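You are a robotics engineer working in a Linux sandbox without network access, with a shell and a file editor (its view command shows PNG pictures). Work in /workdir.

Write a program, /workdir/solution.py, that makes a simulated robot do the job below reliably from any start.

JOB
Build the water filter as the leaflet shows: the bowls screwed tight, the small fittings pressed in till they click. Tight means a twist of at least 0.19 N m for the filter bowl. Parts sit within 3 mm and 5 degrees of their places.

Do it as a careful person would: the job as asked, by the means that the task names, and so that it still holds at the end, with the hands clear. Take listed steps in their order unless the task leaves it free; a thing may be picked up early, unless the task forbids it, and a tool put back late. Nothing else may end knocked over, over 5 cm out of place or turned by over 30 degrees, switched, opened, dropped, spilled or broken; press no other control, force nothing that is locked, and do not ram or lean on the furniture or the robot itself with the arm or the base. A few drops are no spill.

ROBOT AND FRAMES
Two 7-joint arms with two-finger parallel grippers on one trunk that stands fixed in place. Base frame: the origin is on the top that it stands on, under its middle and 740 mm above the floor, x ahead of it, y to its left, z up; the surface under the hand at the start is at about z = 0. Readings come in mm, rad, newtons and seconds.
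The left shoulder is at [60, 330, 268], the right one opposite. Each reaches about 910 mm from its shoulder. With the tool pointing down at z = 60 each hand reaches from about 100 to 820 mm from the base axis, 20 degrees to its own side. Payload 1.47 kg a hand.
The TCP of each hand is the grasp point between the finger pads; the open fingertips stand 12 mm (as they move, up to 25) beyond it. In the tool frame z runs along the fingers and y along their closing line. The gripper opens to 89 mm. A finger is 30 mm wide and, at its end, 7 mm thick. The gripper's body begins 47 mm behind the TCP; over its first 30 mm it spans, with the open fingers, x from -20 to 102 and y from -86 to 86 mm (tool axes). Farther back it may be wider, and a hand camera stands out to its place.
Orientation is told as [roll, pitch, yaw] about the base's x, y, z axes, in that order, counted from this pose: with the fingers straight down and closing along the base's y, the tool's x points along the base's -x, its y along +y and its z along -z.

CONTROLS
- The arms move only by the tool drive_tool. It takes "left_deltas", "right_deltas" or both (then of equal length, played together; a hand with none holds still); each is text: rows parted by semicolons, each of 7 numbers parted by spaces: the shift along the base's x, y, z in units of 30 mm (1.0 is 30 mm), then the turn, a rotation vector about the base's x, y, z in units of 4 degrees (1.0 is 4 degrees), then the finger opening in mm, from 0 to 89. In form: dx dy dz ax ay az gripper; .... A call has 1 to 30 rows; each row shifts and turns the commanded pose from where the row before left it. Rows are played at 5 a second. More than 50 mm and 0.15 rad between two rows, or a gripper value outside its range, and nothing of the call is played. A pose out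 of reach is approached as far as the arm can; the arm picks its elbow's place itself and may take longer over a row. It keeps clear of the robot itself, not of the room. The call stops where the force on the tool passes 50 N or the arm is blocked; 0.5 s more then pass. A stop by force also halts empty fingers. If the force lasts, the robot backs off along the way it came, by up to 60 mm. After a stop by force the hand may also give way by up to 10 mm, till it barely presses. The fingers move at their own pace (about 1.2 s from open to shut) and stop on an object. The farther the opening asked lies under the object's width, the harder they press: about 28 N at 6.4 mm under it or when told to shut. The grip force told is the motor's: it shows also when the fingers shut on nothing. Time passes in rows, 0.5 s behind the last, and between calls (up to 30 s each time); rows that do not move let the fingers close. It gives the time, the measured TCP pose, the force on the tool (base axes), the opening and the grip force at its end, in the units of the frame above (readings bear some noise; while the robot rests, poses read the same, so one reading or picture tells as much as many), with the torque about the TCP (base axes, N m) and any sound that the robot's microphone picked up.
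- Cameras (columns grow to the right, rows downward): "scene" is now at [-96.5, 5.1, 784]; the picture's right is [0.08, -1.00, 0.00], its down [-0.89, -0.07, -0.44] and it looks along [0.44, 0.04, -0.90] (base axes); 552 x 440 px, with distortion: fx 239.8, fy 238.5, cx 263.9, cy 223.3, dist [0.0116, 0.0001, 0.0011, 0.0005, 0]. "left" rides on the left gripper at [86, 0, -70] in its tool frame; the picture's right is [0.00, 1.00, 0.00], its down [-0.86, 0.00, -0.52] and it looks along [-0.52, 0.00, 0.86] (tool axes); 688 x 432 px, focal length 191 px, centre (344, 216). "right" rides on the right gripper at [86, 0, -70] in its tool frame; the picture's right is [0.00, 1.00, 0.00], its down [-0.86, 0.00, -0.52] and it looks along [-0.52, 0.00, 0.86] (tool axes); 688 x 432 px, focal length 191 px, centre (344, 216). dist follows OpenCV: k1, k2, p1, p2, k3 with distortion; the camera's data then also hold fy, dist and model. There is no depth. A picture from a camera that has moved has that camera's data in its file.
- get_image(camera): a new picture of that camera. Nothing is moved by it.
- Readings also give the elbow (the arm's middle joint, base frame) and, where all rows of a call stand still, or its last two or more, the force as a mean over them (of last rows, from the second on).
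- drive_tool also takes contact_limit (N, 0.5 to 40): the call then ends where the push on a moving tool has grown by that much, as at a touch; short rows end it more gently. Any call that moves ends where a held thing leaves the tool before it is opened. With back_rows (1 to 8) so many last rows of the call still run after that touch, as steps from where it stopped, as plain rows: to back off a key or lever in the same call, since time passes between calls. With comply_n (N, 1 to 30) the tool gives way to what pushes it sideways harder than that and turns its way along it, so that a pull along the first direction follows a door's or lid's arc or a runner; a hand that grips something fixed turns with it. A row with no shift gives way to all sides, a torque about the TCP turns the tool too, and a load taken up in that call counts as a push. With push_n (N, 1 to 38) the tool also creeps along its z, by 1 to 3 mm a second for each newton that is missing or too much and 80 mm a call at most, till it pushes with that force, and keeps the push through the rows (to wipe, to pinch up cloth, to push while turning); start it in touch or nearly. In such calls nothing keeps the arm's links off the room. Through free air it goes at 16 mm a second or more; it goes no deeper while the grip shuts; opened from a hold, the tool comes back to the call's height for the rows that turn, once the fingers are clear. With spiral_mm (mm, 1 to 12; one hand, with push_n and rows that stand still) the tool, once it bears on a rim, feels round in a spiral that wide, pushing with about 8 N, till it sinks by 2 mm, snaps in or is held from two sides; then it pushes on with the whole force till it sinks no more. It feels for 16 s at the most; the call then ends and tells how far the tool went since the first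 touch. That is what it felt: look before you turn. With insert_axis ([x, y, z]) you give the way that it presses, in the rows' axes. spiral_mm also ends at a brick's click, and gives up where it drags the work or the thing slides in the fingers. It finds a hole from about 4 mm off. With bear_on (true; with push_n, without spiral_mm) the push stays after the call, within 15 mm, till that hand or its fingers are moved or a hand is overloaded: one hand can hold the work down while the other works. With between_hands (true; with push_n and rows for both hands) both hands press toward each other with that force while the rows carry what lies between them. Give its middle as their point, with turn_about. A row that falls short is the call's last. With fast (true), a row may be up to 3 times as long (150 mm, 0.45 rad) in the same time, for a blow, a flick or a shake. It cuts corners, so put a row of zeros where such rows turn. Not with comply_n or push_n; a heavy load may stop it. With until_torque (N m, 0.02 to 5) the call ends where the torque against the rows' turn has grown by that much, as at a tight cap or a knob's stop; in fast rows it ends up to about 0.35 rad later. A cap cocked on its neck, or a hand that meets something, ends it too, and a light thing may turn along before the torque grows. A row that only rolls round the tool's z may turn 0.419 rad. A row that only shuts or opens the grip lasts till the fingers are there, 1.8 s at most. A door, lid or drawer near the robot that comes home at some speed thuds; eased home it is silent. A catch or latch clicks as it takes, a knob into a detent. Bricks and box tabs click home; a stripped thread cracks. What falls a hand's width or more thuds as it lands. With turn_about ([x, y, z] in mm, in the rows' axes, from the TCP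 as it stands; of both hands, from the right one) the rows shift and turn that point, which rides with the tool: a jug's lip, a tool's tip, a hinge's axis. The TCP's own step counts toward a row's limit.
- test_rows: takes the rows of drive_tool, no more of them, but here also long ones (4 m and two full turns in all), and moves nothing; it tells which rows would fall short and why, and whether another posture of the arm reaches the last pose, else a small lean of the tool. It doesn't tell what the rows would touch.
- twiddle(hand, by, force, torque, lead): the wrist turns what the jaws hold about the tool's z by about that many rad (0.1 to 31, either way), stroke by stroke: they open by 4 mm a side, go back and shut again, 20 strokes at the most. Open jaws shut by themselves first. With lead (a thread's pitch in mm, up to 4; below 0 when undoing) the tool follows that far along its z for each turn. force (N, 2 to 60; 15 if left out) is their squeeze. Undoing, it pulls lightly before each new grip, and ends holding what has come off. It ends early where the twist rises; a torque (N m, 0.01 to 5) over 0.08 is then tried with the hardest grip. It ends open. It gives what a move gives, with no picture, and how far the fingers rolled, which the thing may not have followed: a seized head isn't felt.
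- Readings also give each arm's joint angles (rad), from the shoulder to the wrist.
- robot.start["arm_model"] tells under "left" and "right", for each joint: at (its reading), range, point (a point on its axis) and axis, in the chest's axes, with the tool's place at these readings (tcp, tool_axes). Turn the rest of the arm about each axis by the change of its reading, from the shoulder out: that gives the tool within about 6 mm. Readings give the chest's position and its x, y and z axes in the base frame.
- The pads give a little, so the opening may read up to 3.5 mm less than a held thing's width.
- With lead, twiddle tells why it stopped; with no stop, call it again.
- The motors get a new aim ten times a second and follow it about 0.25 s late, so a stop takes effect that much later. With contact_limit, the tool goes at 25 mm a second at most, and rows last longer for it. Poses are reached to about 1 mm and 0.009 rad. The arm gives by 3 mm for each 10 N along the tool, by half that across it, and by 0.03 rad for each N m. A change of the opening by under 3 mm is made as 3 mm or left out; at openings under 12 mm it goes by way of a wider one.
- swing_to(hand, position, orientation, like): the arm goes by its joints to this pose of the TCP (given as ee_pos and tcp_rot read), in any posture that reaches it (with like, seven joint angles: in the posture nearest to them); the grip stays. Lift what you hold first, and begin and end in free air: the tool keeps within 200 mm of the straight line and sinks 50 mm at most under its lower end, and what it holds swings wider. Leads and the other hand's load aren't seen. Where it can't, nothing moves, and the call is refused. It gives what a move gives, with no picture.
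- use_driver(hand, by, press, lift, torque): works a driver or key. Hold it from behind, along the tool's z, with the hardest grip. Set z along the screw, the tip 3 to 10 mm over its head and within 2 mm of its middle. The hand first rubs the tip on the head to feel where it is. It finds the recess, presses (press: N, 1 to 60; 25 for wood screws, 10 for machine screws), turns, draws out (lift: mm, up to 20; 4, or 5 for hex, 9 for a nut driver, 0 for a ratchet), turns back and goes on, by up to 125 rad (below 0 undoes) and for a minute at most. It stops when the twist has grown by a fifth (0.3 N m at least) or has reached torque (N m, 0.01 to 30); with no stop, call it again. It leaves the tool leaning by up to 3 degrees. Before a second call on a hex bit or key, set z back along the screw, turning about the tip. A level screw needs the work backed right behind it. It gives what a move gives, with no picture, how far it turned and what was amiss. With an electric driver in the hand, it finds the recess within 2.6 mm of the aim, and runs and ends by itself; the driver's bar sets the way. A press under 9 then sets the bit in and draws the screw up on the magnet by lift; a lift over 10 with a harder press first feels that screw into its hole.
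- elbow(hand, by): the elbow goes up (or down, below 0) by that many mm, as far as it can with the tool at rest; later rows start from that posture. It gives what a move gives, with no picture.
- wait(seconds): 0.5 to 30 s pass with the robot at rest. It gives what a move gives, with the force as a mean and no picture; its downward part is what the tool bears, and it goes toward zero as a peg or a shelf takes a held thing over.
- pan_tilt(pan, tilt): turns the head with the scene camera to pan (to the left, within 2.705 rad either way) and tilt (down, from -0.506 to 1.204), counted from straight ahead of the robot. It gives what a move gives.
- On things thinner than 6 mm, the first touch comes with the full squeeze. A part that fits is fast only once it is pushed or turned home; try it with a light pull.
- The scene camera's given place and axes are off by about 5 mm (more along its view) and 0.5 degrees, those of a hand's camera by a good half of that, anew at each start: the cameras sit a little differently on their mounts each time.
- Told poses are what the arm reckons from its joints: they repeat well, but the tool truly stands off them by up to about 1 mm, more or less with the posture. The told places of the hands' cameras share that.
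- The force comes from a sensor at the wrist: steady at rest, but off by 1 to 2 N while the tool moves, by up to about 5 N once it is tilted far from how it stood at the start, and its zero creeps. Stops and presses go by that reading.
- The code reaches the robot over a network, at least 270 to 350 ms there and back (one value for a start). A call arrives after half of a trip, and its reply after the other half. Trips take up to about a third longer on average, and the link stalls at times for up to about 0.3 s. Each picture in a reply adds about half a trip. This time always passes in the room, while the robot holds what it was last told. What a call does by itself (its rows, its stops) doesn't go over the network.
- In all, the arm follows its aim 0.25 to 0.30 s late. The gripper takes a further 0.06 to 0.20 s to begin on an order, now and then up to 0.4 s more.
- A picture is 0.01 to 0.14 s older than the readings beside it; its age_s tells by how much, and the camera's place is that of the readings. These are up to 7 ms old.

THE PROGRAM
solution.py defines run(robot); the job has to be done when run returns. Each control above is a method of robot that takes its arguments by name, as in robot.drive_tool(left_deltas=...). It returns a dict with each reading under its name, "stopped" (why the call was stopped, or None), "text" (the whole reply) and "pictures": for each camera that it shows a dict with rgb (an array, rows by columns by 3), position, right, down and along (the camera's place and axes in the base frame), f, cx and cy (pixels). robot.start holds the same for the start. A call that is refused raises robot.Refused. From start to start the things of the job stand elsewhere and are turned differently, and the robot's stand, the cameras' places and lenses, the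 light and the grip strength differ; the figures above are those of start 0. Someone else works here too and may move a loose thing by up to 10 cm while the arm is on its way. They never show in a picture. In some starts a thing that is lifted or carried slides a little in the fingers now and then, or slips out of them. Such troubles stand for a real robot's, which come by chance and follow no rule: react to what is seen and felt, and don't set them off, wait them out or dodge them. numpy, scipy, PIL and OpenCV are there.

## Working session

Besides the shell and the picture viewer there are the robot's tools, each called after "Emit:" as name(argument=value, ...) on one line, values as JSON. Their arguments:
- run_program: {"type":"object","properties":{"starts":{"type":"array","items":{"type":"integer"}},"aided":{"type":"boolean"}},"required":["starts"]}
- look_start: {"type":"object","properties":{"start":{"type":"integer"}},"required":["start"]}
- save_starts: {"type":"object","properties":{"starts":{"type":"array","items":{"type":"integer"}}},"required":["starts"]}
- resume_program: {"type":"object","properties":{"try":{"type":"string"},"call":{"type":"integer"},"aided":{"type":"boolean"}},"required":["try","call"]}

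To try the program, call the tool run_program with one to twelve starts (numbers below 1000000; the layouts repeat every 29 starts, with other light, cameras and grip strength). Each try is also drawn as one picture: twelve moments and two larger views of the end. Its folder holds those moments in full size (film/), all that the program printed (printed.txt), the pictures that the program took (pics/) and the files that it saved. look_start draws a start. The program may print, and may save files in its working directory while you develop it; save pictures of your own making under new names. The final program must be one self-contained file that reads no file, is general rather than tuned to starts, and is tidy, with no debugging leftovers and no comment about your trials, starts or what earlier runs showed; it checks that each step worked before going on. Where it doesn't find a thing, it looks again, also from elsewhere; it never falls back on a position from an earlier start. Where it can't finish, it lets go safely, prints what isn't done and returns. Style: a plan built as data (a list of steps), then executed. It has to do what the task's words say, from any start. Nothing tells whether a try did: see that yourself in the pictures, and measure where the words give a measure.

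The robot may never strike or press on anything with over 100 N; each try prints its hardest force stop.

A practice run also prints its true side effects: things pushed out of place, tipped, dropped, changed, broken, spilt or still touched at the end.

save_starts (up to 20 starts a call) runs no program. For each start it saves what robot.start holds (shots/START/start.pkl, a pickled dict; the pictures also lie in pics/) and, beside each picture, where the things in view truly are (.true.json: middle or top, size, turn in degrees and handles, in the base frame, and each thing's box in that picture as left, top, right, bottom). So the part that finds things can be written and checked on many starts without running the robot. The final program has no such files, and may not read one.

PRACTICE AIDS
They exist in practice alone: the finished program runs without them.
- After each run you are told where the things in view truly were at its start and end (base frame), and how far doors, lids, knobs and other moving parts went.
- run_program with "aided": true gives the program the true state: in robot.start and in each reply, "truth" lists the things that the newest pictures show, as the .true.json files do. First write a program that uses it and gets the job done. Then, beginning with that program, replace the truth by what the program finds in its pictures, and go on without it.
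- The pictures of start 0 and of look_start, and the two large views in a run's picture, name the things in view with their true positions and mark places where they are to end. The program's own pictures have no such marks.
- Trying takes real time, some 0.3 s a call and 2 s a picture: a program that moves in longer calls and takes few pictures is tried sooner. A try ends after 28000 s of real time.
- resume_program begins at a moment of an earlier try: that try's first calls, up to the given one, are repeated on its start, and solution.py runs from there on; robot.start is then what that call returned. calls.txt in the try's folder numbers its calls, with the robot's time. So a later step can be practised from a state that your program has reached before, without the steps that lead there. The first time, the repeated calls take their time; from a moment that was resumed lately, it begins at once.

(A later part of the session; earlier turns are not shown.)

```bash
cd /workdir; cat src/a_geom.py src/b_robot.py src/c_parts.py
```

```text
"""Assembles the water filter of the leaflet with two arms and their hand cameras.

Lengths are in mm and angles in rad. A pose is a 4x4 matrix in the robot's base frame. A part's own frame has its
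origin at its foot and z along the axis on which it is mounted.
"""
import re
from collections import namedtuple
from contextlib import suppress
from dataclasses import dataclass, field
from functools import cache
from itertools import islice, pairwise, product

import cv2
import numpy as np
from scipy.sparse.csgraph import dijkstra
from scipy.spatial.transform import Rotation

cv2.setNumThreads(1)

HANDS = ("left", "right")
X, Y, Z = np.eye(3)
DEG = np.pi / 180
GREY, BEIGE, STEEL, WHITE, BLACK, BLUE, RED, GREEN, ORANGE, CHROME, GLASS = range(11)
UNKNOWN = -1


class Trouble(Exception):
    """An action did not work out; the step looks again and starts over."""


class Refusal(Trouble):
    """The robot would not carry out an order, and nothing has moved."""


# ---------------------------------------------------------------------------------------------------- geometry

def unit(v):
    v = np.asarray(v, float)
    return v / np.maximum(np.linalg.norm(v, axis=-1, keepdims=True), 1e-12)


def cross(a, b):
    return a[..., [1, 2, 0]] * b[..., [2, 0, 1]] - a[..., [2, 0, 1]] * b[..., [1, 2, 0]]


def rot(vector):
    return Rotation.from_rotvec(vector).as_matrix()


def rotvec(matrix):
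    return Rotation.from_matrix(matrix).as_rotvec()


def pose(place=(0, 0, 0), turn=np.eye(3)):
    place, turn = np.asarray(place, float), np.asarray(turn, float)
    out = np.zeros(np.broadcast_shapes(place.shape[:-1], turn.shape[:-2]) + (4, 4))
    out[..., :3, :3], out[..., :3, 3], out[..., 3, 3] = turn, place, 1
    return out


def inverse(frame):
    back = np.swapaxes(frame[..., :3, :3], -1, -2)
    return pose(-(back @ frame[..., :3, 3:])[..., 0], back)


def apply(frame, points):
    """Points (n, 3) of a frame, or of each of many frames, in the parent's axes."""
    return np.asarray(points, float) @ np.swapaxes(frame[..., :3, :3], -1, -2) + frame[..., None, :3, 3]


def shifted(frame, by):
    out = frame.copy()
    out[..., :3, 3] += by
    return out


def turned(frame, vector, about):
    """The frame turned by a rotation vector about a point."""
    turn = rot(vector)
    return pose(about + turn @ (frame[:3, 3] - about), turn @ frame[:3, :3])


def angle_between(a, b):
    return float(np.arccos(np.clip(unit(a) @ unit(b), -1, 1)))


def axes_along(z, x=X):
    """A rotation whose third column is z and whose first is as near to x as can be."""
    z = unit(z)
    if abs(z @ unit(x)) > 0.999:
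        x = Y if abs(z[1]) < 0.9 else X
    y = unit(cross(z, np.asarray(x, float)))
    return np.column_stack([cross(y, z), y, z])


def line_of_poses(start, end, step=25.0, turn_step=0.11):
    """Evenly spaced poses after start up to end."""
    turn, way = rotvec(end[:3, :3] @ start[:3, :3].T), end[:3, 3] - start[:3, 3]
    count = max(1, int(np.ceil(max(np.linalg.norm(way) / step, np.linalg.norm(turn) / turn_step))))
    share = np.arange(1, count + 1)[:, None] / count
    return pose(start[:3, 3] + share * way, rot(share * turn) @ start[:3, :3])


def through(poses, **steps):
    """The poses along straight legs from the first to the last."""
    return np.concatenate([line_of_poses(a, b, **steps) for a, b in pairwise(poses)])


def least_turn(a, b):
    """The rotation vector that takes one direction to another by the shortest way."""
    return unit(cross(a, b)) * angle_between(a, b)


class Solids:
    """A set of cylinders and boxes, each with a frame at its middle, half sizes, a bore radius and a colour."""

    def __init__(self, frames=(), halves=(), round_=(), bores=(), colours=()):
        self.frames = np.reshape(frames, (-1, 4, 4)).astype(float)
        self.halves = np.reshape(halves, (-1, 3)).astype(float)
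        self.round = np.asarray(round_, bool)
        self.bores = np.asarray(bores, float)
        self.colours = np.asarray(colours, int)

    def _fields(self):
        return self.frames, self.halves, self.round, self.bores, self.colours

    def __len__(self):
        return len(self.frames)

    def __add__(self, other):
        return Solids(*(np.concatenate(pair) for pair in zip(self._fields(), other._fields())))

    def __getitem__(self, which):
        return Solids(*(values[which] for values in self._fields()))

    def at(self, frame):
        return Solids(frame @ self.frames, *self._fields()[1:])

    def grown(self, by):
        return Solids(self.frames, np.maximum(self.halves + by, 0.1), *self._fields()[2:])

    def painted(self, colour):
        """The solids in another colour, glass left as it is."""
        return Solids(*self._fields()[:4], np.where(self.colours == GLASS, GLASS, colour))

    def _depths(self, relative, points, which=slice(None)):
        """Signed distances (k, n) of points from solids, bores left aside, given the points' frame in each solid's."""
        rows = relative[:, :3].transpose(1, 0, 2).reshape(-1, 4).astype(np.float32)
        x, y, z = np.abs(rows[:, :3] @ np.transpose(points).astype(np.float32) + rows[:, 3:]).reshape(3, len(relative), len(points))
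        half, is_round = self.halves[which].T[..., None].astype(np.float32), self.round[which]
        x[is_round], y[is_round] = np.sqrt(x[is_round] ** 2 + y[is_round] ** 2), -1e4
        x, y, z = x - half[0], y - half[1], z - half[2]
        inside = np.minimum(np.maximum(np.maximum(x, y), z), 0)
        return np.sqrt(np.maximum(x, 0) ** 2 + np.maximum(y, 0) ** 2 + np.maximum(z, 0) ** 2) + inside

    def distance(self, points, enough=60.0):
        """How far each point (..., 3) lies from the nearest solid, capped at enough."""
        flat, back = np.reshape(points, (-1, 3)), inverse(self.frames)
        out = np.full(len(flat), enough)
        for first in range(0, len(flat), 1000):
            some = flat[first:first + 1000]
            middle = some.mean(0)
            near = self._depths(back, [middle])[:, 0] < np.linalg.norm(some - middle, axis=1).max() + enough
            out[first:first + 1000] = self._depths(back[near], some, near).min(0, initial=enough)
        return out.reshape(np.shape(points)[:-1])

    def clearance(self, frames, clusters, enough):
        """The least gap, capped at enough, between the solids and a body of clustered balls, at each of its poses."""
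        out, back = np.full(len(frames), enough), inverse(self.frames)
        for middle, span, balls in clusters:
            free = np.flatnonzero(out > 0)
            solids, poses = np.nonzero(self._depths(back, apply(frames[free], [middle])[:, 0]) < span + out[free])
            for first in range(0, len(poses), 800):
                which, some = solids[first:first + 800], free[poses[first:first + 800]]
                np.minimum.at(out, some, (self._depths(back[which] @ frames[some], balls[:, :3], which) - balls[:, 3]).min(1))
        return out

    def cast(self, origin, rays):
        """Where each ray first enters a solid, in lengths of the ray, and that solid's number (inf and -1 for none)."""
        heading, offsets = unit(rays.mean(0)), self.frames[:, :3, 3] - origin
        ranges, sizes = np.linalg.norm(offsets, axis=1) + 1e-9, np.linalg.norm(self.halves, axis=1)
        cone = np.arccos(min((unit(rays) @ heading).min(), 1)) + np.arcsin(np.minimum(sizes / ranges, 1))
        numbers = np.flatnonzero((ranges < sizes) | (np.arccos(np.clip(offsets @ heading / ranges, -1, 1)) < cone))
        if not len(numbers):
            return np.full(len(rays), np.inf), np.full(len(rays), -1)
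        near = self[numbers]
        o = apply(inverse(near.frames), [origin]).reshape(1, -1, 3)
        d = (rays @ near.frames[:, :3, :3].transpose(1, 0, 2).reshape(3, -1)).reshape(len(rays), -1, 3)
        d[np.abs(d) < 1e-9] = 1e-9
        middle, half = -o / d, near.halves / np.abs(d)
        enter, leave = (np.moveaxis(bound, 2, 0) for bound in (middle - half, middle + half))
        enter, leave = np.maximum(np.maximum(*enter[:2]), enter[2]), np.minimum(np.minimum(*leave[:2]), leave[2])
        a = d[..., 0] ** 2 + d[..., 1] ** 2
        b = (o[..., 0] * d[..., 0] + o[..., 1] * d[..., 1]) / a
        c = o[..., 0] ** 2 + o[..., 1] ** 2
        root = np.sqrt(np.maximum(b * b - (c - near.halves[:, 0] ** 2) / a, 0))
        enter = np.where(near.round, np.maximum(enter, -b - root), enter)
        leave = np.where(near.round, np.minimum(leave, -b + root), leave)
        root = np.sqrt(np.maximum(b * b - (c - near.bores ** 2) / a, 0))
        enter = np.where((near.bores > 0) & (np.abs(enter + b) < root), root - b, enter)
        enter = np.where((enter < leave) & (enter > 0), enter, np.inf)
        depth = enter.min(1)
        return depth, np.where(np.isfinite(depth), numbers[enter.argmin(1)], -1)

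    def outline(self, eye, spacing):
        """Points along the edges and the flanks as seen from the eye, and their directions."""
        points, ways = [], []
        for frame, half, is_round, bore in zip(self.frames, self.halves + 0.03, self.round, self.bores):
            own, lines = [], []
            if is_round:
                for radius in (half[0], bore - 0.03)[:1 + (bore > 0)]:
                    around = np.linspace(0, 2 * np.pi, max(8, int(2 * np.pi * radius / spacing)), endpoint=False)
                    ring = np.column_stack([np.cos(around), np.sin(around), 0 * around])
                    own += [(radius * ring + z * Z, ring[:, [1, 0, 2]] * (-1, 1, 0)) for z in (-half[2], half[2])]
                x, y, _ = (eye - frame[:3, 3]) @ frame[:3, :3]
                if np.hypot(x, y) > half[0]:
                    flanks = np.arctan2(y, x) + np.array([-1, 1]) * np.arccos(half[0] / np.hypot(x, y))
                    lines = [(half[0] * np.array([np.cos(a), np.sin(a), 0]), 2) for a in flanks]
            else:
                lines = [(half * np.roll((0, a, b), k), k) for k in range(3) for a in (-1, 1) for b in (-1, 1)]
            for middle, k in lines:
                count = min(int(2 * half[k] / spacing + 0.5), 50)
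                way = np.tile(np.eye(3)[k], (count, 1))
                own.append((middle + way * half[k] * ((2 * np.arange(count)[:, None] + 1) / max(count, 1) - 1), way))
            points.append(apply(frame, np.concatenate([pair[0] for pair in own])))
            ways.append(np.concatenate([pair[1] for pair in own]) @ frame[:3, :3].T)
        return np.concatenate(points), np.concatenate(ways)

    def beads(self):
        """Balls (n, 4) strung along the axes of the cylinders."""
        return np.array([(*(frame[:3, 3] + z * frame[:3, 2]), half[0]) for frame, half in zip(self.frames, self.halves)
                         for z in np.linspace(-half[2], half[2], int(1.6 * half[2] / half[0]) + 2)])

    def skin(self, spacing):
        """Points about spacing apart over the surfaces."""
        points = []
        for frame, half, is_round in zip(self.frames, self.halves, self.round):
            ticks = [np.linspace(-h, h, int(np.ceil(2 * h / spacing)) + 1) for h in half]
            if is_round:
                around = np.linspace(0, 2 * np.pi, max(8, int(2 * np.pi * half[0] / spacing)), endpoint=False)
                own = [(half[0] * np.cos(a), half[0] * np.sin(a), z) for a in around for z in ticks[2]]
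                own += [(0, 0, -half[2]), (0, 0, half[2])]
            else:
                grid = np.stack(np.meshgrid(*ticks), -1).reshape(-1, 3)
                own = grid[(np.abs(grid) > half - 1e-6).any(1)]
            points.append(apply(frame, own))
        return np.concatenate(points)


def clustered(points, radii=0.0, size=55.0):
    """Balls sorted into neighbourhoods (middle, radius, balls), those farthest along z first."""
    balls = np.column_stack([points, np.broadcast_to(radii, len(points))]).astype(np.float32)
    cells = np.unique((points[:, ::-1] + (0, 0, size / 2)) // size, axis=0, return_inverse=True)[1].ravel()
    groups = [balls[cells == cell] for cell in range(cells.max(), -1, -1)]
    middles = [(group.max(0) + group.min(0))[:3] / 2 for group in groups]
    return [(middle, (np.linalg.norm(group[:, :3] - middle, axis=1) + group[:, 3]).max(), group) for middle, group in zip(middles, groups)]


def rod(start, end, radius, colour=UNKNOWN, bore=0.0):
    start, end = np.asarray(start, float), np.asarray(end, float)
    half = (radius, radius, np.linalg.norm(end - start) / 2)
    return Solids(pose((start + end) / 2, axes_along(end - start)), half, [True], [bore], [colour])


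def post(low, high, radius, colour=UNKNOWN, bore=0.0, at=(0, 0)):
    return rod((*at, low), (*at, high), radius, colour, bore)


def block(xs, ys, zs, colour=UNKNOWN):
    spans = np.array([xs, ys, zs], float)
    return Solids(pose(spans.mean(1)), np.abs(spans[:, 1] - spans[:, 0]) / 2, [False], [0], [colour])


def slab(half_x, half_y, zs, corner, colour):
    """A block with rounded corners."""
    x, y = half_x - corner, half_y - corner
    return joined([block((-half_x, half_x), (-y, y), zs, colour), block((-x, x), (-half_y, half_y), zs, colour)]
                  + [post(*zs, corner, colour, at=(a * x, b * y)) for a in (-1, 1) for b in (-1, 1)])


def joined(pieces):
    return sum(pieces, Solids())


def note(*a, **k): pass  # DEV


# ---------------------------------------------------------------------------------------------------- the robot's build

TOOL_DOWN = np.diag([-1.0, 1.0, -1.0])
OPEN = 89.0
CAMERA_MOUNT = pose((86, 0, -70), np.column_stack([Y, (-0.85592, 0, -0.51712), (-0.51712, 0, 0.85592)]))
MAST = post(0, 45, 52) + block((-75, 65), (-30, 30), (45, 160)) + rod((0, 0, 150), (-110, 0, 800), 38)

# Balls (link, x, y, z, radius) that cover the right arm standing straight up; the left one is its mirror image.
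ARM_BALLS = np.array([
    (0, 0, 0, 265, 56), (1, 0, 70, 268, 58), (1, 0, 80, 320, 55), (1, 0, 65, 375, 55), (1, 0, 20, 410, 55),
    (1, 0, 0, 460, 52), (2, 10, 0, 510, 54), (2, 52, 15, 561, 54), (3, 52, -65, 561, 52), (3, 20, -70, 610, 52),
    (3, -15, -55, 655, 52), (3, -25, -10, 690, 50), (3, -25, 0, 735, 46), (4, -25, 0, 780, 46), (4, -25, -25, 820, 48),
    (4, -25, -52, 860, 46), (4, -25, -55, 903, 46), (5, -25, 0, 903, 48), (5, -63, 0, 903, 48), (5, -101, 0, 895, 46),
    (5, -65, 0, 935, 44), (5, -101, 0, 940, 45), (5, -101, 0, 980, 43)], float)
UPPER_ARM, FOREARM, WRIST = ARM_BALLS[:, 0] <= 2, ARM_BALLS[:, 0] >= 4, ARM_BALLS[:, 0] >= 5
SEEDS = np.array([(side * a, -0.5, -side * b, 2.1, -side * c, 1.3, 0) for side in (-1, 1) for a, b, c in
                  ((0.1, 0.1, 0), (0.6, 0.5, 0.3), (1.3, 0.9, 0.7), (0.3, 0.9, -0.8), (0, 0, 1.6))])
# The hand out to the side and the shoulder's bulge turned away from the work.
PARKED = np.array([-2.7, -0.1, 1.0, 1.95, 0.1, 1.55, 0])
# Balls (x, y, z, radius) that cover a gripper at any opening, in the tool frame.
HAND_BALLS = np.array([(0, 0, 0, 30), (0, 0, -130, 50), (92, 0, -75, 27), (55, 0, -106, 18), (-38, 0, -102, 37)]
                      + [(x, side * y, z, radius) for side in (-1, 1) for x, y, z, radius in
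< truncated lines 310-367 >
...       + clustered(palm, 7.0, 110.0))


class Arm:
    """Kinematics of one arm, for many postures (n, 7) at once."""

    def __init__(self, model, chest):
        self.zero = np.array(model["at"])
        self.low, self.high = np.array(model["range"]).T
        self.points = apply(chest, model["point"])
        self.axes = unit(np.array(model["axis"]) @ chest[:3, :3].T)
        self.tool = chest @ pose(model["tcp"], np.array(model["tool_axes"]).T)
        self.foot = self.points[0] * (1, 1, 0)
        self.column = post(0, 250, 54, at=self.foot[:2]) + post(0, 45, 66, at=self.foot[:2])
        self.guard = joined(post(*size, at=self.foot[:2]) for size in GUARDS)
        self.skews = np.array([cross(axis, np.eye(3)).T for axis in self.axes])
        self.ball_links = ARM_BALLS[:, 0].astype(int)
        back = inverse(self.links(np.zeros((1, 7)))[0])[self.ball_links]
        upright = ARM_BALLS[:, 1:4] * (1, np.sign(self.axes[0, 2]), 1) + self.foot
        self.ball_places = apply(back, upright[:, None])[:, 0]

    def links(self, joints):
        """How each link is displaced (n, 7, 4, 4) from the model's posture."""
        by = (joints - self.zero)[..., None, None]
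        turns = np.eye(3) + np.sin(by) * self.skews + (1 - np.cos(by)) * (self.skews @ self.skews)
        frames = pose(self.points - (turns @ self.points[..., None])[..., 0], turns)
        for k in range(1, 7):
            frames[:, k] = frames[:, k - 1] @ frames[:, k]
        return frames

    def tools(self, joints):
        return self.links(joints)[:, 6] @ self.tool

    def balls(self, joints):
        frames = self.links(joints)[:, self.ball_links]
        return (frames[..., :3, :3] @ self.ball_places[..., None])[..., 0] + frames[..., :3, 3]

    def solids(self, joints):
        """The arm and its gripper in one posture, roughly."""
        middles = np.vstack([self.balls(joints[None])[0], apply(self.tools(joints[None])[0], HAND_BALLS[:, :3])])
        radii = np.r_[ARM_BALLS[:, 4], HAND_BALLS[:, 3]]
        return Solids(pose(middles), radii[:, None] * (1, 1, 0.85), radii > 0, 0 * radii, 0 * radii + UNKNOWN)

    def clearance(self, joints, obstacles, with_hand=False):
        """For each posture, how far the arm, and the gripper if asked, keep from the obstacles and from each other."""
        balls, tools = self.balls(joints), self.tools(joints)
        gaps = (obstacles.distance(np.swapaxes(balls[:, ~UPPER_ARM], 0, 1), 110.0).T - ARM_BALLS[~UPPER_ARM, 4]).min(1)
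        if with_hand:
            gaps = np.minimum(gaps, hand_clearance(tools, obstacles))
        outer, radii = np.concatenate([balls[:, WRIST], apply(tools, HAND_BALLS[:, :3])], 1), np.r_[ARM_BALLS[WRIST, 4], HAND_BALLS[:, 3]]
        apart = np.linalg.norm(outer[:, :, None] - balls[:, None, UPPER_ARM], axis=3) - radii[:, None] - ARM_BALLS[UPPER_ARM, 4]
        return np.minimum(gaps, apart.min((1, 2)) - 3)

    def _correction(self, joints, targets):
        """The least change of the joints that takes the tool to the targets, and how far off it is in mm."""
        frames = self.links(joints)
        tool = frames[:, 6] @ self.tool
        axes = (frames[..., :3, :3] @ self.axes[..., None])[..., 0]
        points = (frames[..., :3, :3] @ self.points[..., None])[..., 0] + frames[..., :3, 3]
        rates = np.concatenate([cross(axes, tool[:, None, :3, 3] - points) / 300, axes], 2)
        left = targets[..., :3, :3] @ np.swapaxes(tool[:, :3, :3], 1, 2)
        sine = (left[:, [2, 0, 1], [1, 2, 0]] - left[:, [1, 2, 0], [2, 0, 1]]) / 2
        angle = np.arctan2(np.linalg.norm(sine, axis=1), (np.trace(left, axis1=1, axis2=2) - 1) / 2)
        error = np.concatenate([(targets[..., :3, 3] - tool[:, :3, 3]) / 300, unit(sine) * angle[:, None]], 1)
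        gram = np.swapaxes(rates, 1, 2) @ rates + 1e-4 * np.eye(6)
        return (rates @ np.linalg.solve(gram, error[..., None]))[..., 0], 300 * np.linalg.norm(error, axis=1)

    def room(self, joints):
        """The least distance of any joint from its stops."""
        return np.minimum(joints - self.low, self.high - joints).min(-1)

    def postures(self, targets):
        """Postures, with the elbow swung to various sides, that reach the targets, and the number of each one's target."""
        which = np.repeat(np.arange(len(targets)), len(SEEDS))
        aims, joints = np.asarray(targets)[which], np.tile(SEEDS, (len(targets), 1))
        reach = aims[:, :3, 3] - 200 * aims[:, :3, 2] - self.foot
        joints[:, 0] += np.arctan2(reach[:, 1], reach[:, 0]) * self.axes[0, 2]
        errors = np.full(len(joints), np.inf)
        for _ in range(24):
            busy = errors > 0.5
            if not busy.any():
                break
            some = joints[busy]
            seen = np.einsum("ni,nij->nj", aims[busy, :3, 0], self.tools(some)[:, :3, :2])
            some[:, 6] += np.arctan2(seen[:, 1], seen[:, 0]) * np.sign(self.axes[6] @ self.tool[:3, 2])
            change, errors[busy] = self._correction(some, aims[busy])
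            some += change * np.minimum(1, 0.4 / np.maximum(np.abs(change).max(1, keepdims=True), 1e-9))
            some[:, :6] = np.clip(some[:, :6], self.low[:6] + 0.15, self.high[:6] - 0.15)
            joints[busy] = some
        joints[:, 6] = (joints[:, 6] + np.pi) % (2 * np.pi) - np.pi
        found = (errors < 1) & (self.room(joints) > 0.08)
        return joints[found], which[found]

    def follow(self, joints, path):
        """The postures (n, m, 7) that the arm passes along m poses, and whether it can follow from each start."""
        passed, fine = [], np.ones(len(joints), bool)
        for target in path:
            before = joints
            for _ in range(2):
                change, error = self._correction(joints, target)
                joints = joints + np.clip(change, -0.5, 0.5)
            room = self.room(joints)
            fine &= (error < 12) & (np.abs(joints - before).max(1) < 0.45)
            fine &= (room > 0.06) | (room >= self.room(before) - 1e-3)
            passed.append(joints)
            if not fine.any():
                break
        return np.stack(passed, 1), fine

    def awkwardness(self, wrists):
        """A quick guess at the strain from where the wrist is."""
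        near, far = np.linalg.norm((wrists - self.foot)[..., :2], axis=-1), np.linalg.norm(wrists - self.foot - 268 * Z, axis=-1)
        return (np.interp(near, (140, 210, 250, 350), (2.0, 1.0, 0.5, 0.0), left=np.inf)
                + np.interp(far, (660, 715), (0.0, 0.6), right=np.inf))

    def strain(self, joints):
        """How awkward postures are: near their stops, or with the elbow swung far over."""
        cramped = np.maximum(0.5 - self.room(joints), 0) * 4
        return cramped + 0.25 * np.abs(joints[..., 2]) + 0.15 * np.abs(joints[..., 4]) + np.maximum(-joints[..., 1] - 1.2, 0)


def arms_of(readings):
    chest = pose(readings["chest position"], np.array(readings["chest axes"]).T)
    return {hand: Arm(readings["arm_model"][hand], chest) for hand in HANDS}


# ---------------------------------------------------------------------------------------------------- the things

UPRIGHT, UPSIDE_DOWN = np.eye(3), rot(np.pi * X)
ON_SIDE, ON_OTHER_SIDE = rot(np.pi / 2 * X), rot(-np.pi / 2 * X)


def cartridge_shape(colour):
    return post(0, 72.2, 17.4, colour)


def spout_shape():
    course = [(0, 0, 38)] + [(26 * (np.cos(a) - 1), 0, 103 + 26 * np.sin(a)) for a in np.linspace(0, np.pi, 7)]
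    return joined([rod(a, b, 4.7, CHROME) for a, b in pairwise(course)]
                  + [post(0.5, 14, 4.3, CHROME), post(14, 35, 9.7, CHROME), post(35, 38, 7.2, CHROME)])


BOWL_SHAPE = (post(80.3, 95, 27.9, BLUE) + post(95, 97.2, 25.8, BLUE) + post(0, 14, 28, BLUE, bore=25.8)
              + post(14, 80.3, 27, GLASS, bore=25.8))
STOPPER_SHAPE = post(13.9, 31, 9, RED) + post(31, 31.8, 7.9, RED) + post(1, 13.9, 4.35, RED)
ELBOW_SHAPE = joined([post(13.9, 37.4, 7.7, BLUE), post(37.4, 39.6, 5.3, BLUE), rod((0, 0, 30.2), (-23.8, 0, 30.2), 7.7, BLUE),
                      rod((-23.8, 0, 30.2), (-27.6, 0, 30.2), 6.6, WHITE), post(0.7, 13.9, 4.1, WHITE)])
KNOB_SHAPE = post(0, 18.3, 12.7, GREEN)

SEATS = {WHITE: (0, 88), BLACK: (0, 3), ORANGE: (0, -82)}
RED_SOCKET, BLUE_SOCKET, SPOUT_SOCKET, KNOB_SHAFT = (-22, 142), (22, 142), (22, -140), (-24, -141)
BASE_FEATURES = joined(
    [post(32, 32.3, 14.7, RED, at=RED_SOCKET), post(32, 32.3, 14.7, BLUE, at=BLUE_SOCKET),
     post(32, 35, 10.5, at=KNOB_SHAFT), post(35, 50, 3, at=KNOB_SHAFT)]
    + [post(32, 48.4, 10.1, WHITE, at=place) for place in (RED_SOCKET, BLUE_SOCKET, SPOUT_SOCKET)]
    + [post(32, 44.1, 22.2, WHITE, at=place) + post(44.1, 44.5, 21.3, colour, at=place) + post(44, 60, 7.2, WHITE, at=place)
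       for colour, place in SEATS.items()])
BASE_SHAPE = BASE_FEATURES + slab(47.9, 164.9, (0, 31.7), 17, STEEL)
BASE_BULK = BASE_FEATURES + block((-48, 48), (-165, 165), (0, 32))
BASE_MARKS = BASE_FEATURES[np.isin(BASE_FEATURES.colours, (RED, BLUE, BLACK, ORANGE))]

HOLDERS = ((-60, 286), (60, 275.5), (95, -85))
HOLDER_POSTS = joined(post(8, 24, 10, BEIGE, at=place) for place in HOLDERS)
BOARD_SHAPE = slab(129.8, 329.5, (0, 8), 16, BEIGE) + HOLDER_POSTS
BOARD_BULK = block((-130, 130), (-330, 330), (-8, 8))
LEAFLET_SHAPE = block((0, 1), (-210, 210), (0, 297), WHITE).at(pose(4 * Z, rot(30 * DEG * Y)))
LEAFLET_BULK = LEAFLET_SHAPE + block((130, 195), (-210, 210), (0, 260))
WALL = block((400, 500), (-900, 900), (0, 900))
TABLE = block((-300, 900), (-900, 900), (-100, 0), GREY)


# Groups (colour, points, weight) of points that show a colour, or do not; the search goes by the anchor.
Pattern = namedtuple("Pattern", "groups anchor")
LEAFLET_PATTERN = Pattern([(WHITE, np.array([(x, y, 5) for x in (7, 13, 19) for y in range(-200, 201, 25)]), 1.0),
                           (WHITE, np.linspace((-7, -200, 3), (-7, 200, 3), 21), -1.0),
                           (WHITE, np.array([(8, -219, 5), (8, 219, 5)]), -0.15)], np.array([7, 0, 5]))


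def pattern_of(shape):
    groups, colours = [], [colour for colour in dict.fromkeys(shape.colours) if colour not in (GLASS, UNKNOWN)]
    for colour in colours:
        own = shape[shape.colours == colour]
        spacing = np.sqrt((own.halves[:, 0] * own.halves[:, 1:].sum(1)).sum() / 5)
        outer = own.grown(8).skin(1.5 * spacing)
        groups += [(colour, own.grown(-2).skin(spacing), 1 / len(colours)),
                   (colour, outer[own.distance(outer) > 6], -0.7 / len(colours))]
    return Pattern(groups, shape.frames[0, :3, 3])


def yawed(turn, count, span=2 * np.pi):
    """A turn swung about the vertical to evenly spaced headings."""
    return rot((np.arange(count) - count // 2)[:, None] * span / count * Z) @ turn


# Where the pads may press: a line through the part, the way the jaws close, the width there, how far the part
# reaches beside the line, how much of the line the pads must cover, how unwelcome the hold is, and the side from
# which the part would hide its own foot from the camera.
Hold = namedtuple("Hold", "start end closing width depth needed toll blind", defaults=[0.0, np.zeros(3)])


@dataclass(eq=False)
class Kind:
    """A sort of part: its shape, the ways in which it can rest on a flat top, and where it can be held."""
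    shape: Solids
    rests: np.ndarray
    holds: list
    fits_holder: bool = False
    reversible: bool = False
    sure: float = 0.75

    def __post_init__(self):
        self.skin, self.pattern = self.shape.skin(3.0), pattern_of(self.shape)
        self.centre = np.average(self.shape.frames[:, :3, 3], 0, self.shape.halves.prod(1))
        self.body, self.middle = clustered(self.shape.skin(9.0)), (self.skin.max(0) + self.skin.min(0)) / 2
        self.round = np.abs(self.shape.frames[:, :2, 3]).max() < 1
        self.marks = self.skin[::len(self.skin) // 60]
        self.leans = SLANTED if self.round else np.concatenate([SLANTED @ roll for roll in yawed(UPRIGHT, 8)])

    def lowest(self, turn):
        """How far the lowest point lies above the origin when the part is turned so."""
        frames, halves = self.shape.frames, self.shape.halves
        upright = np.abs(frames[:, :3, 2] @ turn[2])
        return (frames[:, :3, 3] @ turn[2] - halves[:, 2] * upright - halves[:, 0] * np.sqrt(np.maximum(1 - upright ** 2, 0))).min()

    def apart(self, a, b):
        """How far the part's points lie from each other in two poses, at the most."""
        points = self.skin * (0, 0, 1) if self.round else self.skin
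        return np.linalg.norm(apply(a, points) - apply(b, points), axis=1).max()

    def resting(self, turn, spot):
        """The pose in which the part, turned so, rests with its middle over a spot."""
        return pose(spot - (*(turn[:2] @ self.middle), self.lowest(turn)), turn)

    def alike(self, frame):
        """The poses in which the part fills the same space."""
        if not self.round:
            return frame[None]
        turn = axes_along(frame[:3, 2], cross(Z, frame[:3, 2]) if abs(frame[2, 2]) < 0.9 else X)
        ends = [np.eye(4)] + [turned(np.eye(4), np.pi * Y, self.middle)] * self.reversible
        return np.concatenate([pose(frame[:3, 3], turn) @ end @ pose(turn=yawed(UPRIGHT, 24)) for end in ends])


ROLLED, FLAT = yawed(ON_SIDE, 24), np.concatenate([yawed(ON_SIDE, 24), yawed(ON_OTHER_SIDE, 24)])
SLANTED = np.concatenate([yawed(rot(slant * DEG * X), 16) for slant in (25, 50, 75, 105, 130, 155)])
CARTRIDGES = {colour: Kind(cartridge_shape(colour), np.concatenate([[UPRIGHT], ROLLED[:12]]),
                           [Hold(2 * Z, 70 * Z, X, 35.0, 17.4, 19), Hold((16, 0, 36), (-16, 0, 36), Z, 72.5, 17.4, 19, 1.0)],
                           reversible=True) for colour in SEATS}
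BOWL = Kind(BOWL_SHAPE, np.concatenate([[UPRIGHT, UPSIDE_DOWN], yawed(ON_SIDE, 36)]), [Hold(2 * Z, 95 * Z, X, 56.0, 24, 22)])
STOPPER = Kind(STOPPER_SHAPE, np.concatenate([[UPSIDE_DOWN], ROLLED]), [Hold(14 * Z, 31.5 * Z, X, 18.5, 9.3, 9), Hold(1 * Z, 13 * Z, X, 9.0, 9.3, 7, 0.8),
                                                                      Hold((4, 0, 16.4), (-4, 0, 16.4), Z, 31.0, 9.3, 7, 0.8)], fits_holder=True)
ELBOW = Kind(ELBOW_SHAPE, FLAT, [Hold((-10, 0, 24), (-10, 0, 36.5), X, 35.5, 7.8, 8), Hold((-3, 0, 22), (-3, 0, 37), Y, 15.5, 12, 12),
                                 Hold((-4, 0, 20), (4, 0, 20), Z, 39.0, 7.8, 7, 0.4), Hold((0, 0, 14), (0, 0, 21), X, 15.5, 7.8, 4, 0.6),
                                 Hold((-23, 0, 30.2), (-10, 0, 30.2), Z, 15.5, 7.8, 8, 0.6)], fits_holder=True)
KNOB = Kind(KNOB_SHAPE, np.concatenate([[UPRIGHT, UPSIDE_DOWN], ROLLED[::2]]), [Hold(1 * Z, 18 * Z, X, 25.5, 12.8, 9)])
SPOUT = Kind(spout_shape(), np.concatenate([yawed(ON_SIDE, 48), yawed(ON_OTHER_SIDE, 48)]),
             [Hold(40 * Z, 75 * Z, X, 9.5, 6.5, 7), Hold(65 * Z, 98 * Z, X, 9.5, 6.5, 7, 0.4),
              Hold((-5, 0, 93), (-5, 0, 121), Y, 9.5, 15, 22, 0.8, blind=-X)], fits_holder=True, sure=0.5)
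```

```bash
cd /workdir; cat src/d_vision.py
```

```text
# ---------------------------------------------------------------------------------------------------- pictures

# How plain colours look against the table: mean and spread of log brightness, red over green and green over blue.
SHADES = [
    (GREY, (-0.05, -0.002, -0.002), (0.22, 0.014, 0.019)), (BEIGE, (-0.03, 0.065, 0.125), (0.26, 0.018, 0.032)),
    (STEEL, (0.12, -0.018, -0.026), (0.20, 0.013, 0.017)), (WHITE, (0.38, 0.006, 0.005), (0.17, 0.016, 0.021)),
    (WHITE, (-0.15, 0.020, 0.030), (0.30, 0.014, 0.020)), (BLACK, (-1.15, 0.015, -0.008), (0.36, 0.026, 0.036)),
    (BLUE, (-0.40, -0.20, -0.23), (0.33, 0.080, 0.060)), (BLUE, (-0.65, -0.07, -0.12), (0.25, 0.045, 0.050)),
    (RED, (-0.55, 0.46, 0.04), (0.32, 0.100, 0.060)), (GREEN, (-0.55, -0.27, 0.22), (0.34, 0.090, 0.065)),
    (ORANGE, (-0.30, 0.26, 0.38), (0.35, 0.045, 0.085))]
Fit = namedtuple("Fit", "pose match seen")
Edges = namedtuple("Edges", "points normals pixels found")


def likeness(rgb):
    """How likely pixels, scaled so that the table is 1, show each plain colour; the colour is the first axis."""
    r, g, b = np.moveaxis(rgb + np.float32(0.06), -1, 0)
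    features = np.log((r + g + b) / 3.18), (r - g) / (r + g), (g - b) / (g + b)
    odds = np.zeros((CHROME, *r.shape), np.float32)
    for colour, means, spreads in SHADES:
        off = 1 + sum(((feature - mean) / spread) ** 2 for feature, mean, spread in zip(features, means, spreads)) / 7
        odds[colour] += 1 / (off * off) ** 2 / off / float(np.prod(spreads))
    return odds / odds.sum(0)


def firmness(shifts, turns, axes=np.eye(3)):
    """How firmly a guessed pose is held, from its likely errors along and about the axes."""
    both = np.kron(np.eye(2), axes)
    return both @ np.diag(1 / np.r_[np.broadcast_to(shifts, 3), np.broadcast_to(turns, 3)] ** 2) @ both.T


class View:
    """A hand camera's picture, with the robot's own parts that may show in it."""

    def __init__(self, picture, frame, robot):
        self.picture = picture
        self.rgb, self.f, self.centre = picture["rgb"], picture["f"], np.array([picture["cx"], picture["cy"]]) - 0.5
        self.frame, self.robot = frame, robot
        self.size = np.array(self.rgb.shape[1::-1])
        sample = cv2.blur(self.rgb[:self.size[1] * 2 // 3], (5, 5))[::4, ::4].reshape(-1, 3).astype(np.float32) + 1
        sample = sample[sample.mean(1) > 0.6 * np.median(sample)]
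        tint = np.abs(np.log(sample[:, 0] / sample[:, 2]) - 0.1) + np.abs(np.log(sample[:, 0] / sample[:, 1]) - 0.04)
        self.table = np.median(sample[tint <= max(np.quantile(tint, 0.25), 0.2)], 0)
        self._maps = None

    eye = property(lambda self: self.frame[:3, 3])

    def project(self, points):
        local = (points - self.eye) @ self.frame[:3, :3]
        return self.centre + self.f * local[..., :2] / np.maximum(local[..., 2:], 1), local[..., 2]

    def rays(self, pixels):
        return (pixels - self.centre) / self.f @ self.frame[:3, :2].T + self.frame[:3, 2]

    def shows(self, points, margin=3):
        pixels, depth = self.project(points)
        return (depth > 15) & (pixels > margin).all(-1) & (pixels < self.size - 1 - margin).all(-1)

    def sample(self, pixels):
        x, y = np.moveaxis(pixels.astype(np.float32), -1, 0)
        return cv2.remap(self.rgb, x, y, cv2.INTER_LINEAR, borderMode=cv2.BORDER_REPLICATE) / self.table

    def map_of(self, colour):
        """The likeness of every pixel to a colour; chrome shows as a crowd of edges."""
        if self._maps is None:
            smooth = cv2.GaussianBlur(self.rgb / self.table, (0, 0), 0.8)
            shade = np.log(smooth + np.float32(0.1))
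            busy = sum(np.abs(cv2.Sobel(shade, -1, *order)) for order in ((1, 0), (0, 1))).mean(2)
            busy = np.clip(cv2.GaussianBlur(busy, (0, 0), 2) * 1.6 - 0.25, 0, 1)
            self._maps = (255 * np.concatenate([likeness(smooth), busy[None]])).astype(np.uint8)
        return self._maps[colour] / np.float32(255)

    def cover(self, solids, margin=2):
        """Which pixels the solids cover."""
        mask = np.zeros(self.size[::-1], np.uint8)
        for k in range(len(solids)):
            pixels, depth = self.project(solids[k:k + 1].skin(max(solids.halves[k].max() / 4, solids.halves[k].min() / 2)))
            if (depth > 5).sum() > 2:
                cv2.fillConvexPoly(mask, cv2.convexHull(np.clip(pixels[depth > 5], -9000, 9000).round().astype(np.int32)), 1)
        return cv2.dilate(mask, np.ones((2 * margin + 1,) * 2, np.uint8)) > 0

    def edges(self, own, scene, reach):
        """Follows the visible outline of the solids and finds the picture's edge within reach pixels of each point."""
        distance = max(np.linalg.norm(own.frames[:, :3, 3] - self.eye, axis=1).min(), 60)
        points, ways = own.outline(self.eye, 2.5 * distance / self.f)
        inside = self.shows(points, 4)
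        if inside.sum() < 5:
            return None
        points, ways = points[inside], ways[inside]
        pixels, depth = self.project(points)
        normals = unit(self.project(points + 0.1 * ways)[0] - pixels)[:, ::-1] * (-1, 1)
        all_ = own + scene[scene.colours != GLASS] + self.robot
        hits, numbers = all_.cast(self.eye, self.rays(np.concatenate([pixels - 1.2 * normals, pixels + 1.2 * normals, pixels])))
        numbers = numbers.reshape(3, -1)[:2]
        colours = np.where(numbers < 0, UNKNOWN, all_.colours[numbers])
        is_own = (numbers >= 0) & (numbers < len(own)) & (colours != UNKNOWN)
        by_finger = (numbers >= len(all_) - len(self.robot)) & (colours == BLACK)
        keep = (hits[-len(depth):] > depth - 1.5) & (colours[0] != colours[1]) & is_own.any(0) & ~by_finger.any(0)
        if keep.sum() < 5:
            return None
        points, pixels, normals, colours = points[keep], pixels[keep], normals[keep], colours[:, keep]
        offsets, found = self._search(pixels, normals, colours, reach)
        return Edges(points, normals, pixels + offsets[:, None] * normals, found)

    def _search(self, pixels, normals, colours, reach):
        """Where along each normal the first colour gives way to the second, and whether it does.

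        Chrome has no colour of its own and is full of edges, of which the outermost are preferred.
        """
        steps, lines = np.arange(-reach - 2.5, reach + 3), np.arange(len(pixels))
        rgb = self.sample(pixels[:, None] + steps[:, None] * normals[:, None])
        like = np.concatenate([likeness(rgb), np.zeros((2, *rgb.shape[:2]), np.float32)])
        lead = like[colours[0], lines] - like[colours[1], lines]
        count = 2 * reach + 1
        contrast = sum(weight * lead[:, k:k + count] for k, weight in enumerate((0.25, 0.4, 0.35, -0.35, -0.4, -0.25)))
        shade = np.log(rgb + 0.1)
        change = sum(weight * shade[:, k + 1:k + 1 + count] for k, weight in enumerate((0.5, 0.5, -0.5, -0.5)))
        steepness = np.linalg.norm(change, axis=2)
        sharpness, away = steepness / (steepness + 0.3), np.arange(-reach, reach + 1) / reach
        shiny = (colours[0] == CHROME)[:, None] * 1.0 - (colours[1] == CHROME)[:, None]
        response = np.where(shiny, sharpness + 0.6 * np.clip(contrast, 0, 1) + 0.12 * shiny * away,
                            0.5 * np.clip(contrast / 0.2, 0, 1) * sharpness + np.minimum(contrast, 1))
        best = (response - 0.2 * away ** 2).argmax(1)
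        slopes = (rgb[:, :-1] - rgb[:, 1:])[lines[:, None], best[:, None] + np.arange(5)]
        slopes = np.maximum(np.einsum("nkc,nc->nk", slopes, unit(change[lines, best])), 0)
        slopes = np.maximum(slopes - 0.2 * slopes.max(1, keepdims=True), 0) + 1e-6
        return best - reach + slopes @ np.arange(-2, 3) / slopes.sum(1), response[lines, best] > 0.35

    def misfit(self, edges, points):
        """How many pixels the found edges lie from the points, and how that changes as the points move."""
        pixels, depth = self.project(points)
        slant = ((pixels - self.centre) * edges.normals).sum(1) / self.f
        rates = np.column_stack([edges.normals, -slant]) @ self.frame[:3, :3].T * (self.f / np.maximum(depth, 1))[:, None]
        return ((edges.pixels - pixels) * edges.normals).sum(1), rates


def fit(shape, guess, views, scene, firm, reaches=(8, 4, 2), pivot=None):
    """Moves a shape from a guessed pose till its outline lies on the edges in the views."""
    shape = shape[shape.colours != GLASS]
    pivot = shape.frames[:, :3, 3].mean(0) if pivot is None else pivot
    place, traced = guess, []
    for reach in reaches:
        traced = [(view, view.edges(shape.at(place), scene, reach)) for view in views]
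        traced = [(view, edges, apply(inverse(place), edges.points)) for view, edges in traced if edges]
        for scale in (0.6 * reach, 0.35 * reach, 0.25 * reach):
            middle = apply(place, [pivot])[0]
            away = np.r_[middle - apply(guess, [pivot])[0], rotvec(place[:3, :3] @ guess[:3, :3].T)]
            gram, pull = firm.copy(), -firm @ away
            for view, edges, local in traced:
                points = apply(place, local)
                errors, rates = view.misfit(edges, points)
                rates = np.hstack([rates, cross(points - middle, rates)])
                weights = edges.found / (1 + (errors / scale) ** 2) * min(1, 30 / len(errors)) / max(scale, 0.7) ** 2
                gram, pull = gram + rates.T * weights @ rates, pull + rates.T @ (weights * errors)
            step = np.linalg.solve(gram, pull)
            place = shifted(turned(place, step[3:], middle), step[:3])
    hits = [edges.found & (np.abs(view.misfit(edges, apply(place, local))[0]) < 1.2) for view, edges, local in traced]
    seen = sum(map(len, hits))
    return Fit(place, sum(map(np.sum, hits)) / (seen + 3), seen)


def mount_from(views):
    """The camera's true place on the tool, from views of the open fingers given in the tool frame."""
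    tips = fit(OPEN_TIPS, np.eye(4), views, Solids(), firmness(3.0, 0.003), (9, 5, 2, 2), CAMERA_MOUNT[:3, 3])
    return inverse(tips.pose) @ CAMERA_MOUNT if tips.match > 0.5 else CAMERA_MOUNT


def best_views(views, point, count=4):
    """The nearest views in which the robot does not hide the point."""
    views = [view for view in views if view.shows(point, 8) and view.robot.cast(view.eye, (point - view.eye)[None])[0][0] > 1]
    return sorted(views, key=lambda view: np.linalg.norm(view.eye - point))[:count]


class Evidence:
    """How much each cell of the space over the table looks like a colour, over several views."""

    CORNER, CELL, COUNT = np.array([-60.0, -720.0, 0.0]), np.array([3.0, 3.0, 4.0]), np.array([260, 480, 48])

    def __init__(self, views):
        self.views, self.open = views, []
        for view in views:
            grid = np.stack(np.meshgrid(*map(np.arange, view.size)), -1)
            self.open.append((view.rays(grid)[..., 2] < -0.2) & ~view.cover(view.robot, 3))

    def explain(self, solids):
        """Leaves aside the pixels of things that are known."""
        self.open = [mask & ~view.cover(solids) for view, mask in zip(self.views, self.open)]

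    def grid(self, colour, levels):
        """The evidence (x, y, level), from 0 to 255."""
        out = np.zeros(self.COUNT, np.uint8)
        pairs = [np.dstack([view.map_of(colour) * mask * 255, mask * 255]).astype(np.uint8) for view, mask in zip(self.views, self.open)]
        for level in levels:
            total = np.zeros((*self.COUNT[:2], 2), np.uint16)
            for view, pair in zip(self.views, pairs):
                lens = np.array([[view.f, 0, view.centre[0]], [0, view.f, view.centre[1]], [0, 0, 1]]) @ view.frame[:3, :3].T
                plane = np.column_stack([self.CELL * Y, self.CELL * X, self.CORNER + level * self.CELL * Z - view.eye])
                total += cv2.warpPerspective(pair, lens @ plane, self.COUNT[1::-1].tolist(), flags=cv2.INTER_LINEAR | cv2.WARP_INVERSE_MAP)
            out[..., level] = total[..., 0] * np.float32(255) / (total[..., 1] + np.float32(90))
        return out

    def guesses(self, pattern, turns, lifts, floors, extra=(), count=5):
        """The poses in which a pattern agrees best with the evidence.

        It is tried in each turn, its origin that lift over the floors (x, y) that are not NaN, and in the extra poses.
        """
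        points = np.vstack([group[1] for group in pattern.groups])
        tops = [(points @ turn[2]).max() + lift + np.nanmax(floors) for turn, lift in zip(turns, lifts)]
        top = max(tops + [apply(one, points)[:, 2].max() for one in extra])
        levels = range(min(int(top / self.CELL[2]) + 2, self.COUNT[2]))
        grids = {colour: self.grid(colour, levels) for colour in {group[0] for group in pattern.groups}}
        found, main = [], grids[pattern.groups[0][0]]
        peak = main.max(2) * np.isfinite(floors)
        x, y = np.nonzero((peak >= min(0.3 * 255, 0.6 * peak.max())) & np.isfinite(floors))
        for turn, lift in zip(turns, lifts):
            rise = floors[x, y] + lift + turn[2] @ pattern.anchor
            cells = np.column_stack([x, y, np.clip(np.round(rise / self.CELL[2]), 0, self.COUNT[2] - 1)]).astype(int)
            level = main[tuple(cells.T)]
            likely = np.argsort(level)[-15000:]
            likely = likely[level[likely] >= 0.3 * level.max()]
            for height in np.unique(rise[likely]):
                some = cells[likely[rise[likely] == height]]
                values = self._scores(pattern, grids, some, turn)
                for k in np.argsort(-values)[:60:5]:
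                    place = np.r_[self.CORNER[:2] + some[k, :2] * self.CELL[:2], height]
                    found.append((values[k], place - turn @ pattern.anchor, turn))
        picked, ends = [], np.array([pattern.anchor, points.mean(0), np.zeros(3)])
        apart = min(0.22 * np.ptp(points, axis=0).max(), 30)
        for value, place, turn in sorted(found, key=lambda entry: -entry[0]):
            if len(picked) == count or value < 0.03:
                break
            if all(np.linalg.norm(place + ends @ turn.T - apply(other, ends), axis=1).max() > apart for other in picked):
                picked.append(pose(place, turn))
        cells = [np.round((apply(one, [pattern.anchor]) - self.CORNER) / self.CELL).astype(int) for one in extra]
        values = np.array([self._scores(pattern, grids, cell, one[:3, :3])[0] for cell, one in zip(cells, extra)])
        return [extra[k] for k in np.argsort(-values)[:4] if values[k] > 0.03] + picked

    def _scores(self, pattern, grids, cells, turn):
        total, strides = 0, np.array([self.COUNT[1] * self.COUNT[2], self.COUNT[2], 1])
        for colour, points, weight in pattern.groups:
            steps = np.round((points - pattern.anchor) @ turn.T / self.CELL).astype(int)
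            steps[:, 2] = np.clip(steps[:, 2], -cells[:, 2].min(), self.COUNT[2] - 1 - cells[:, 2].max())
            total = total + weight * grids[colour].take((cells @ strides)[:, None] + steps @ strides, mode="clip").mean(1)
        return total / 255
```

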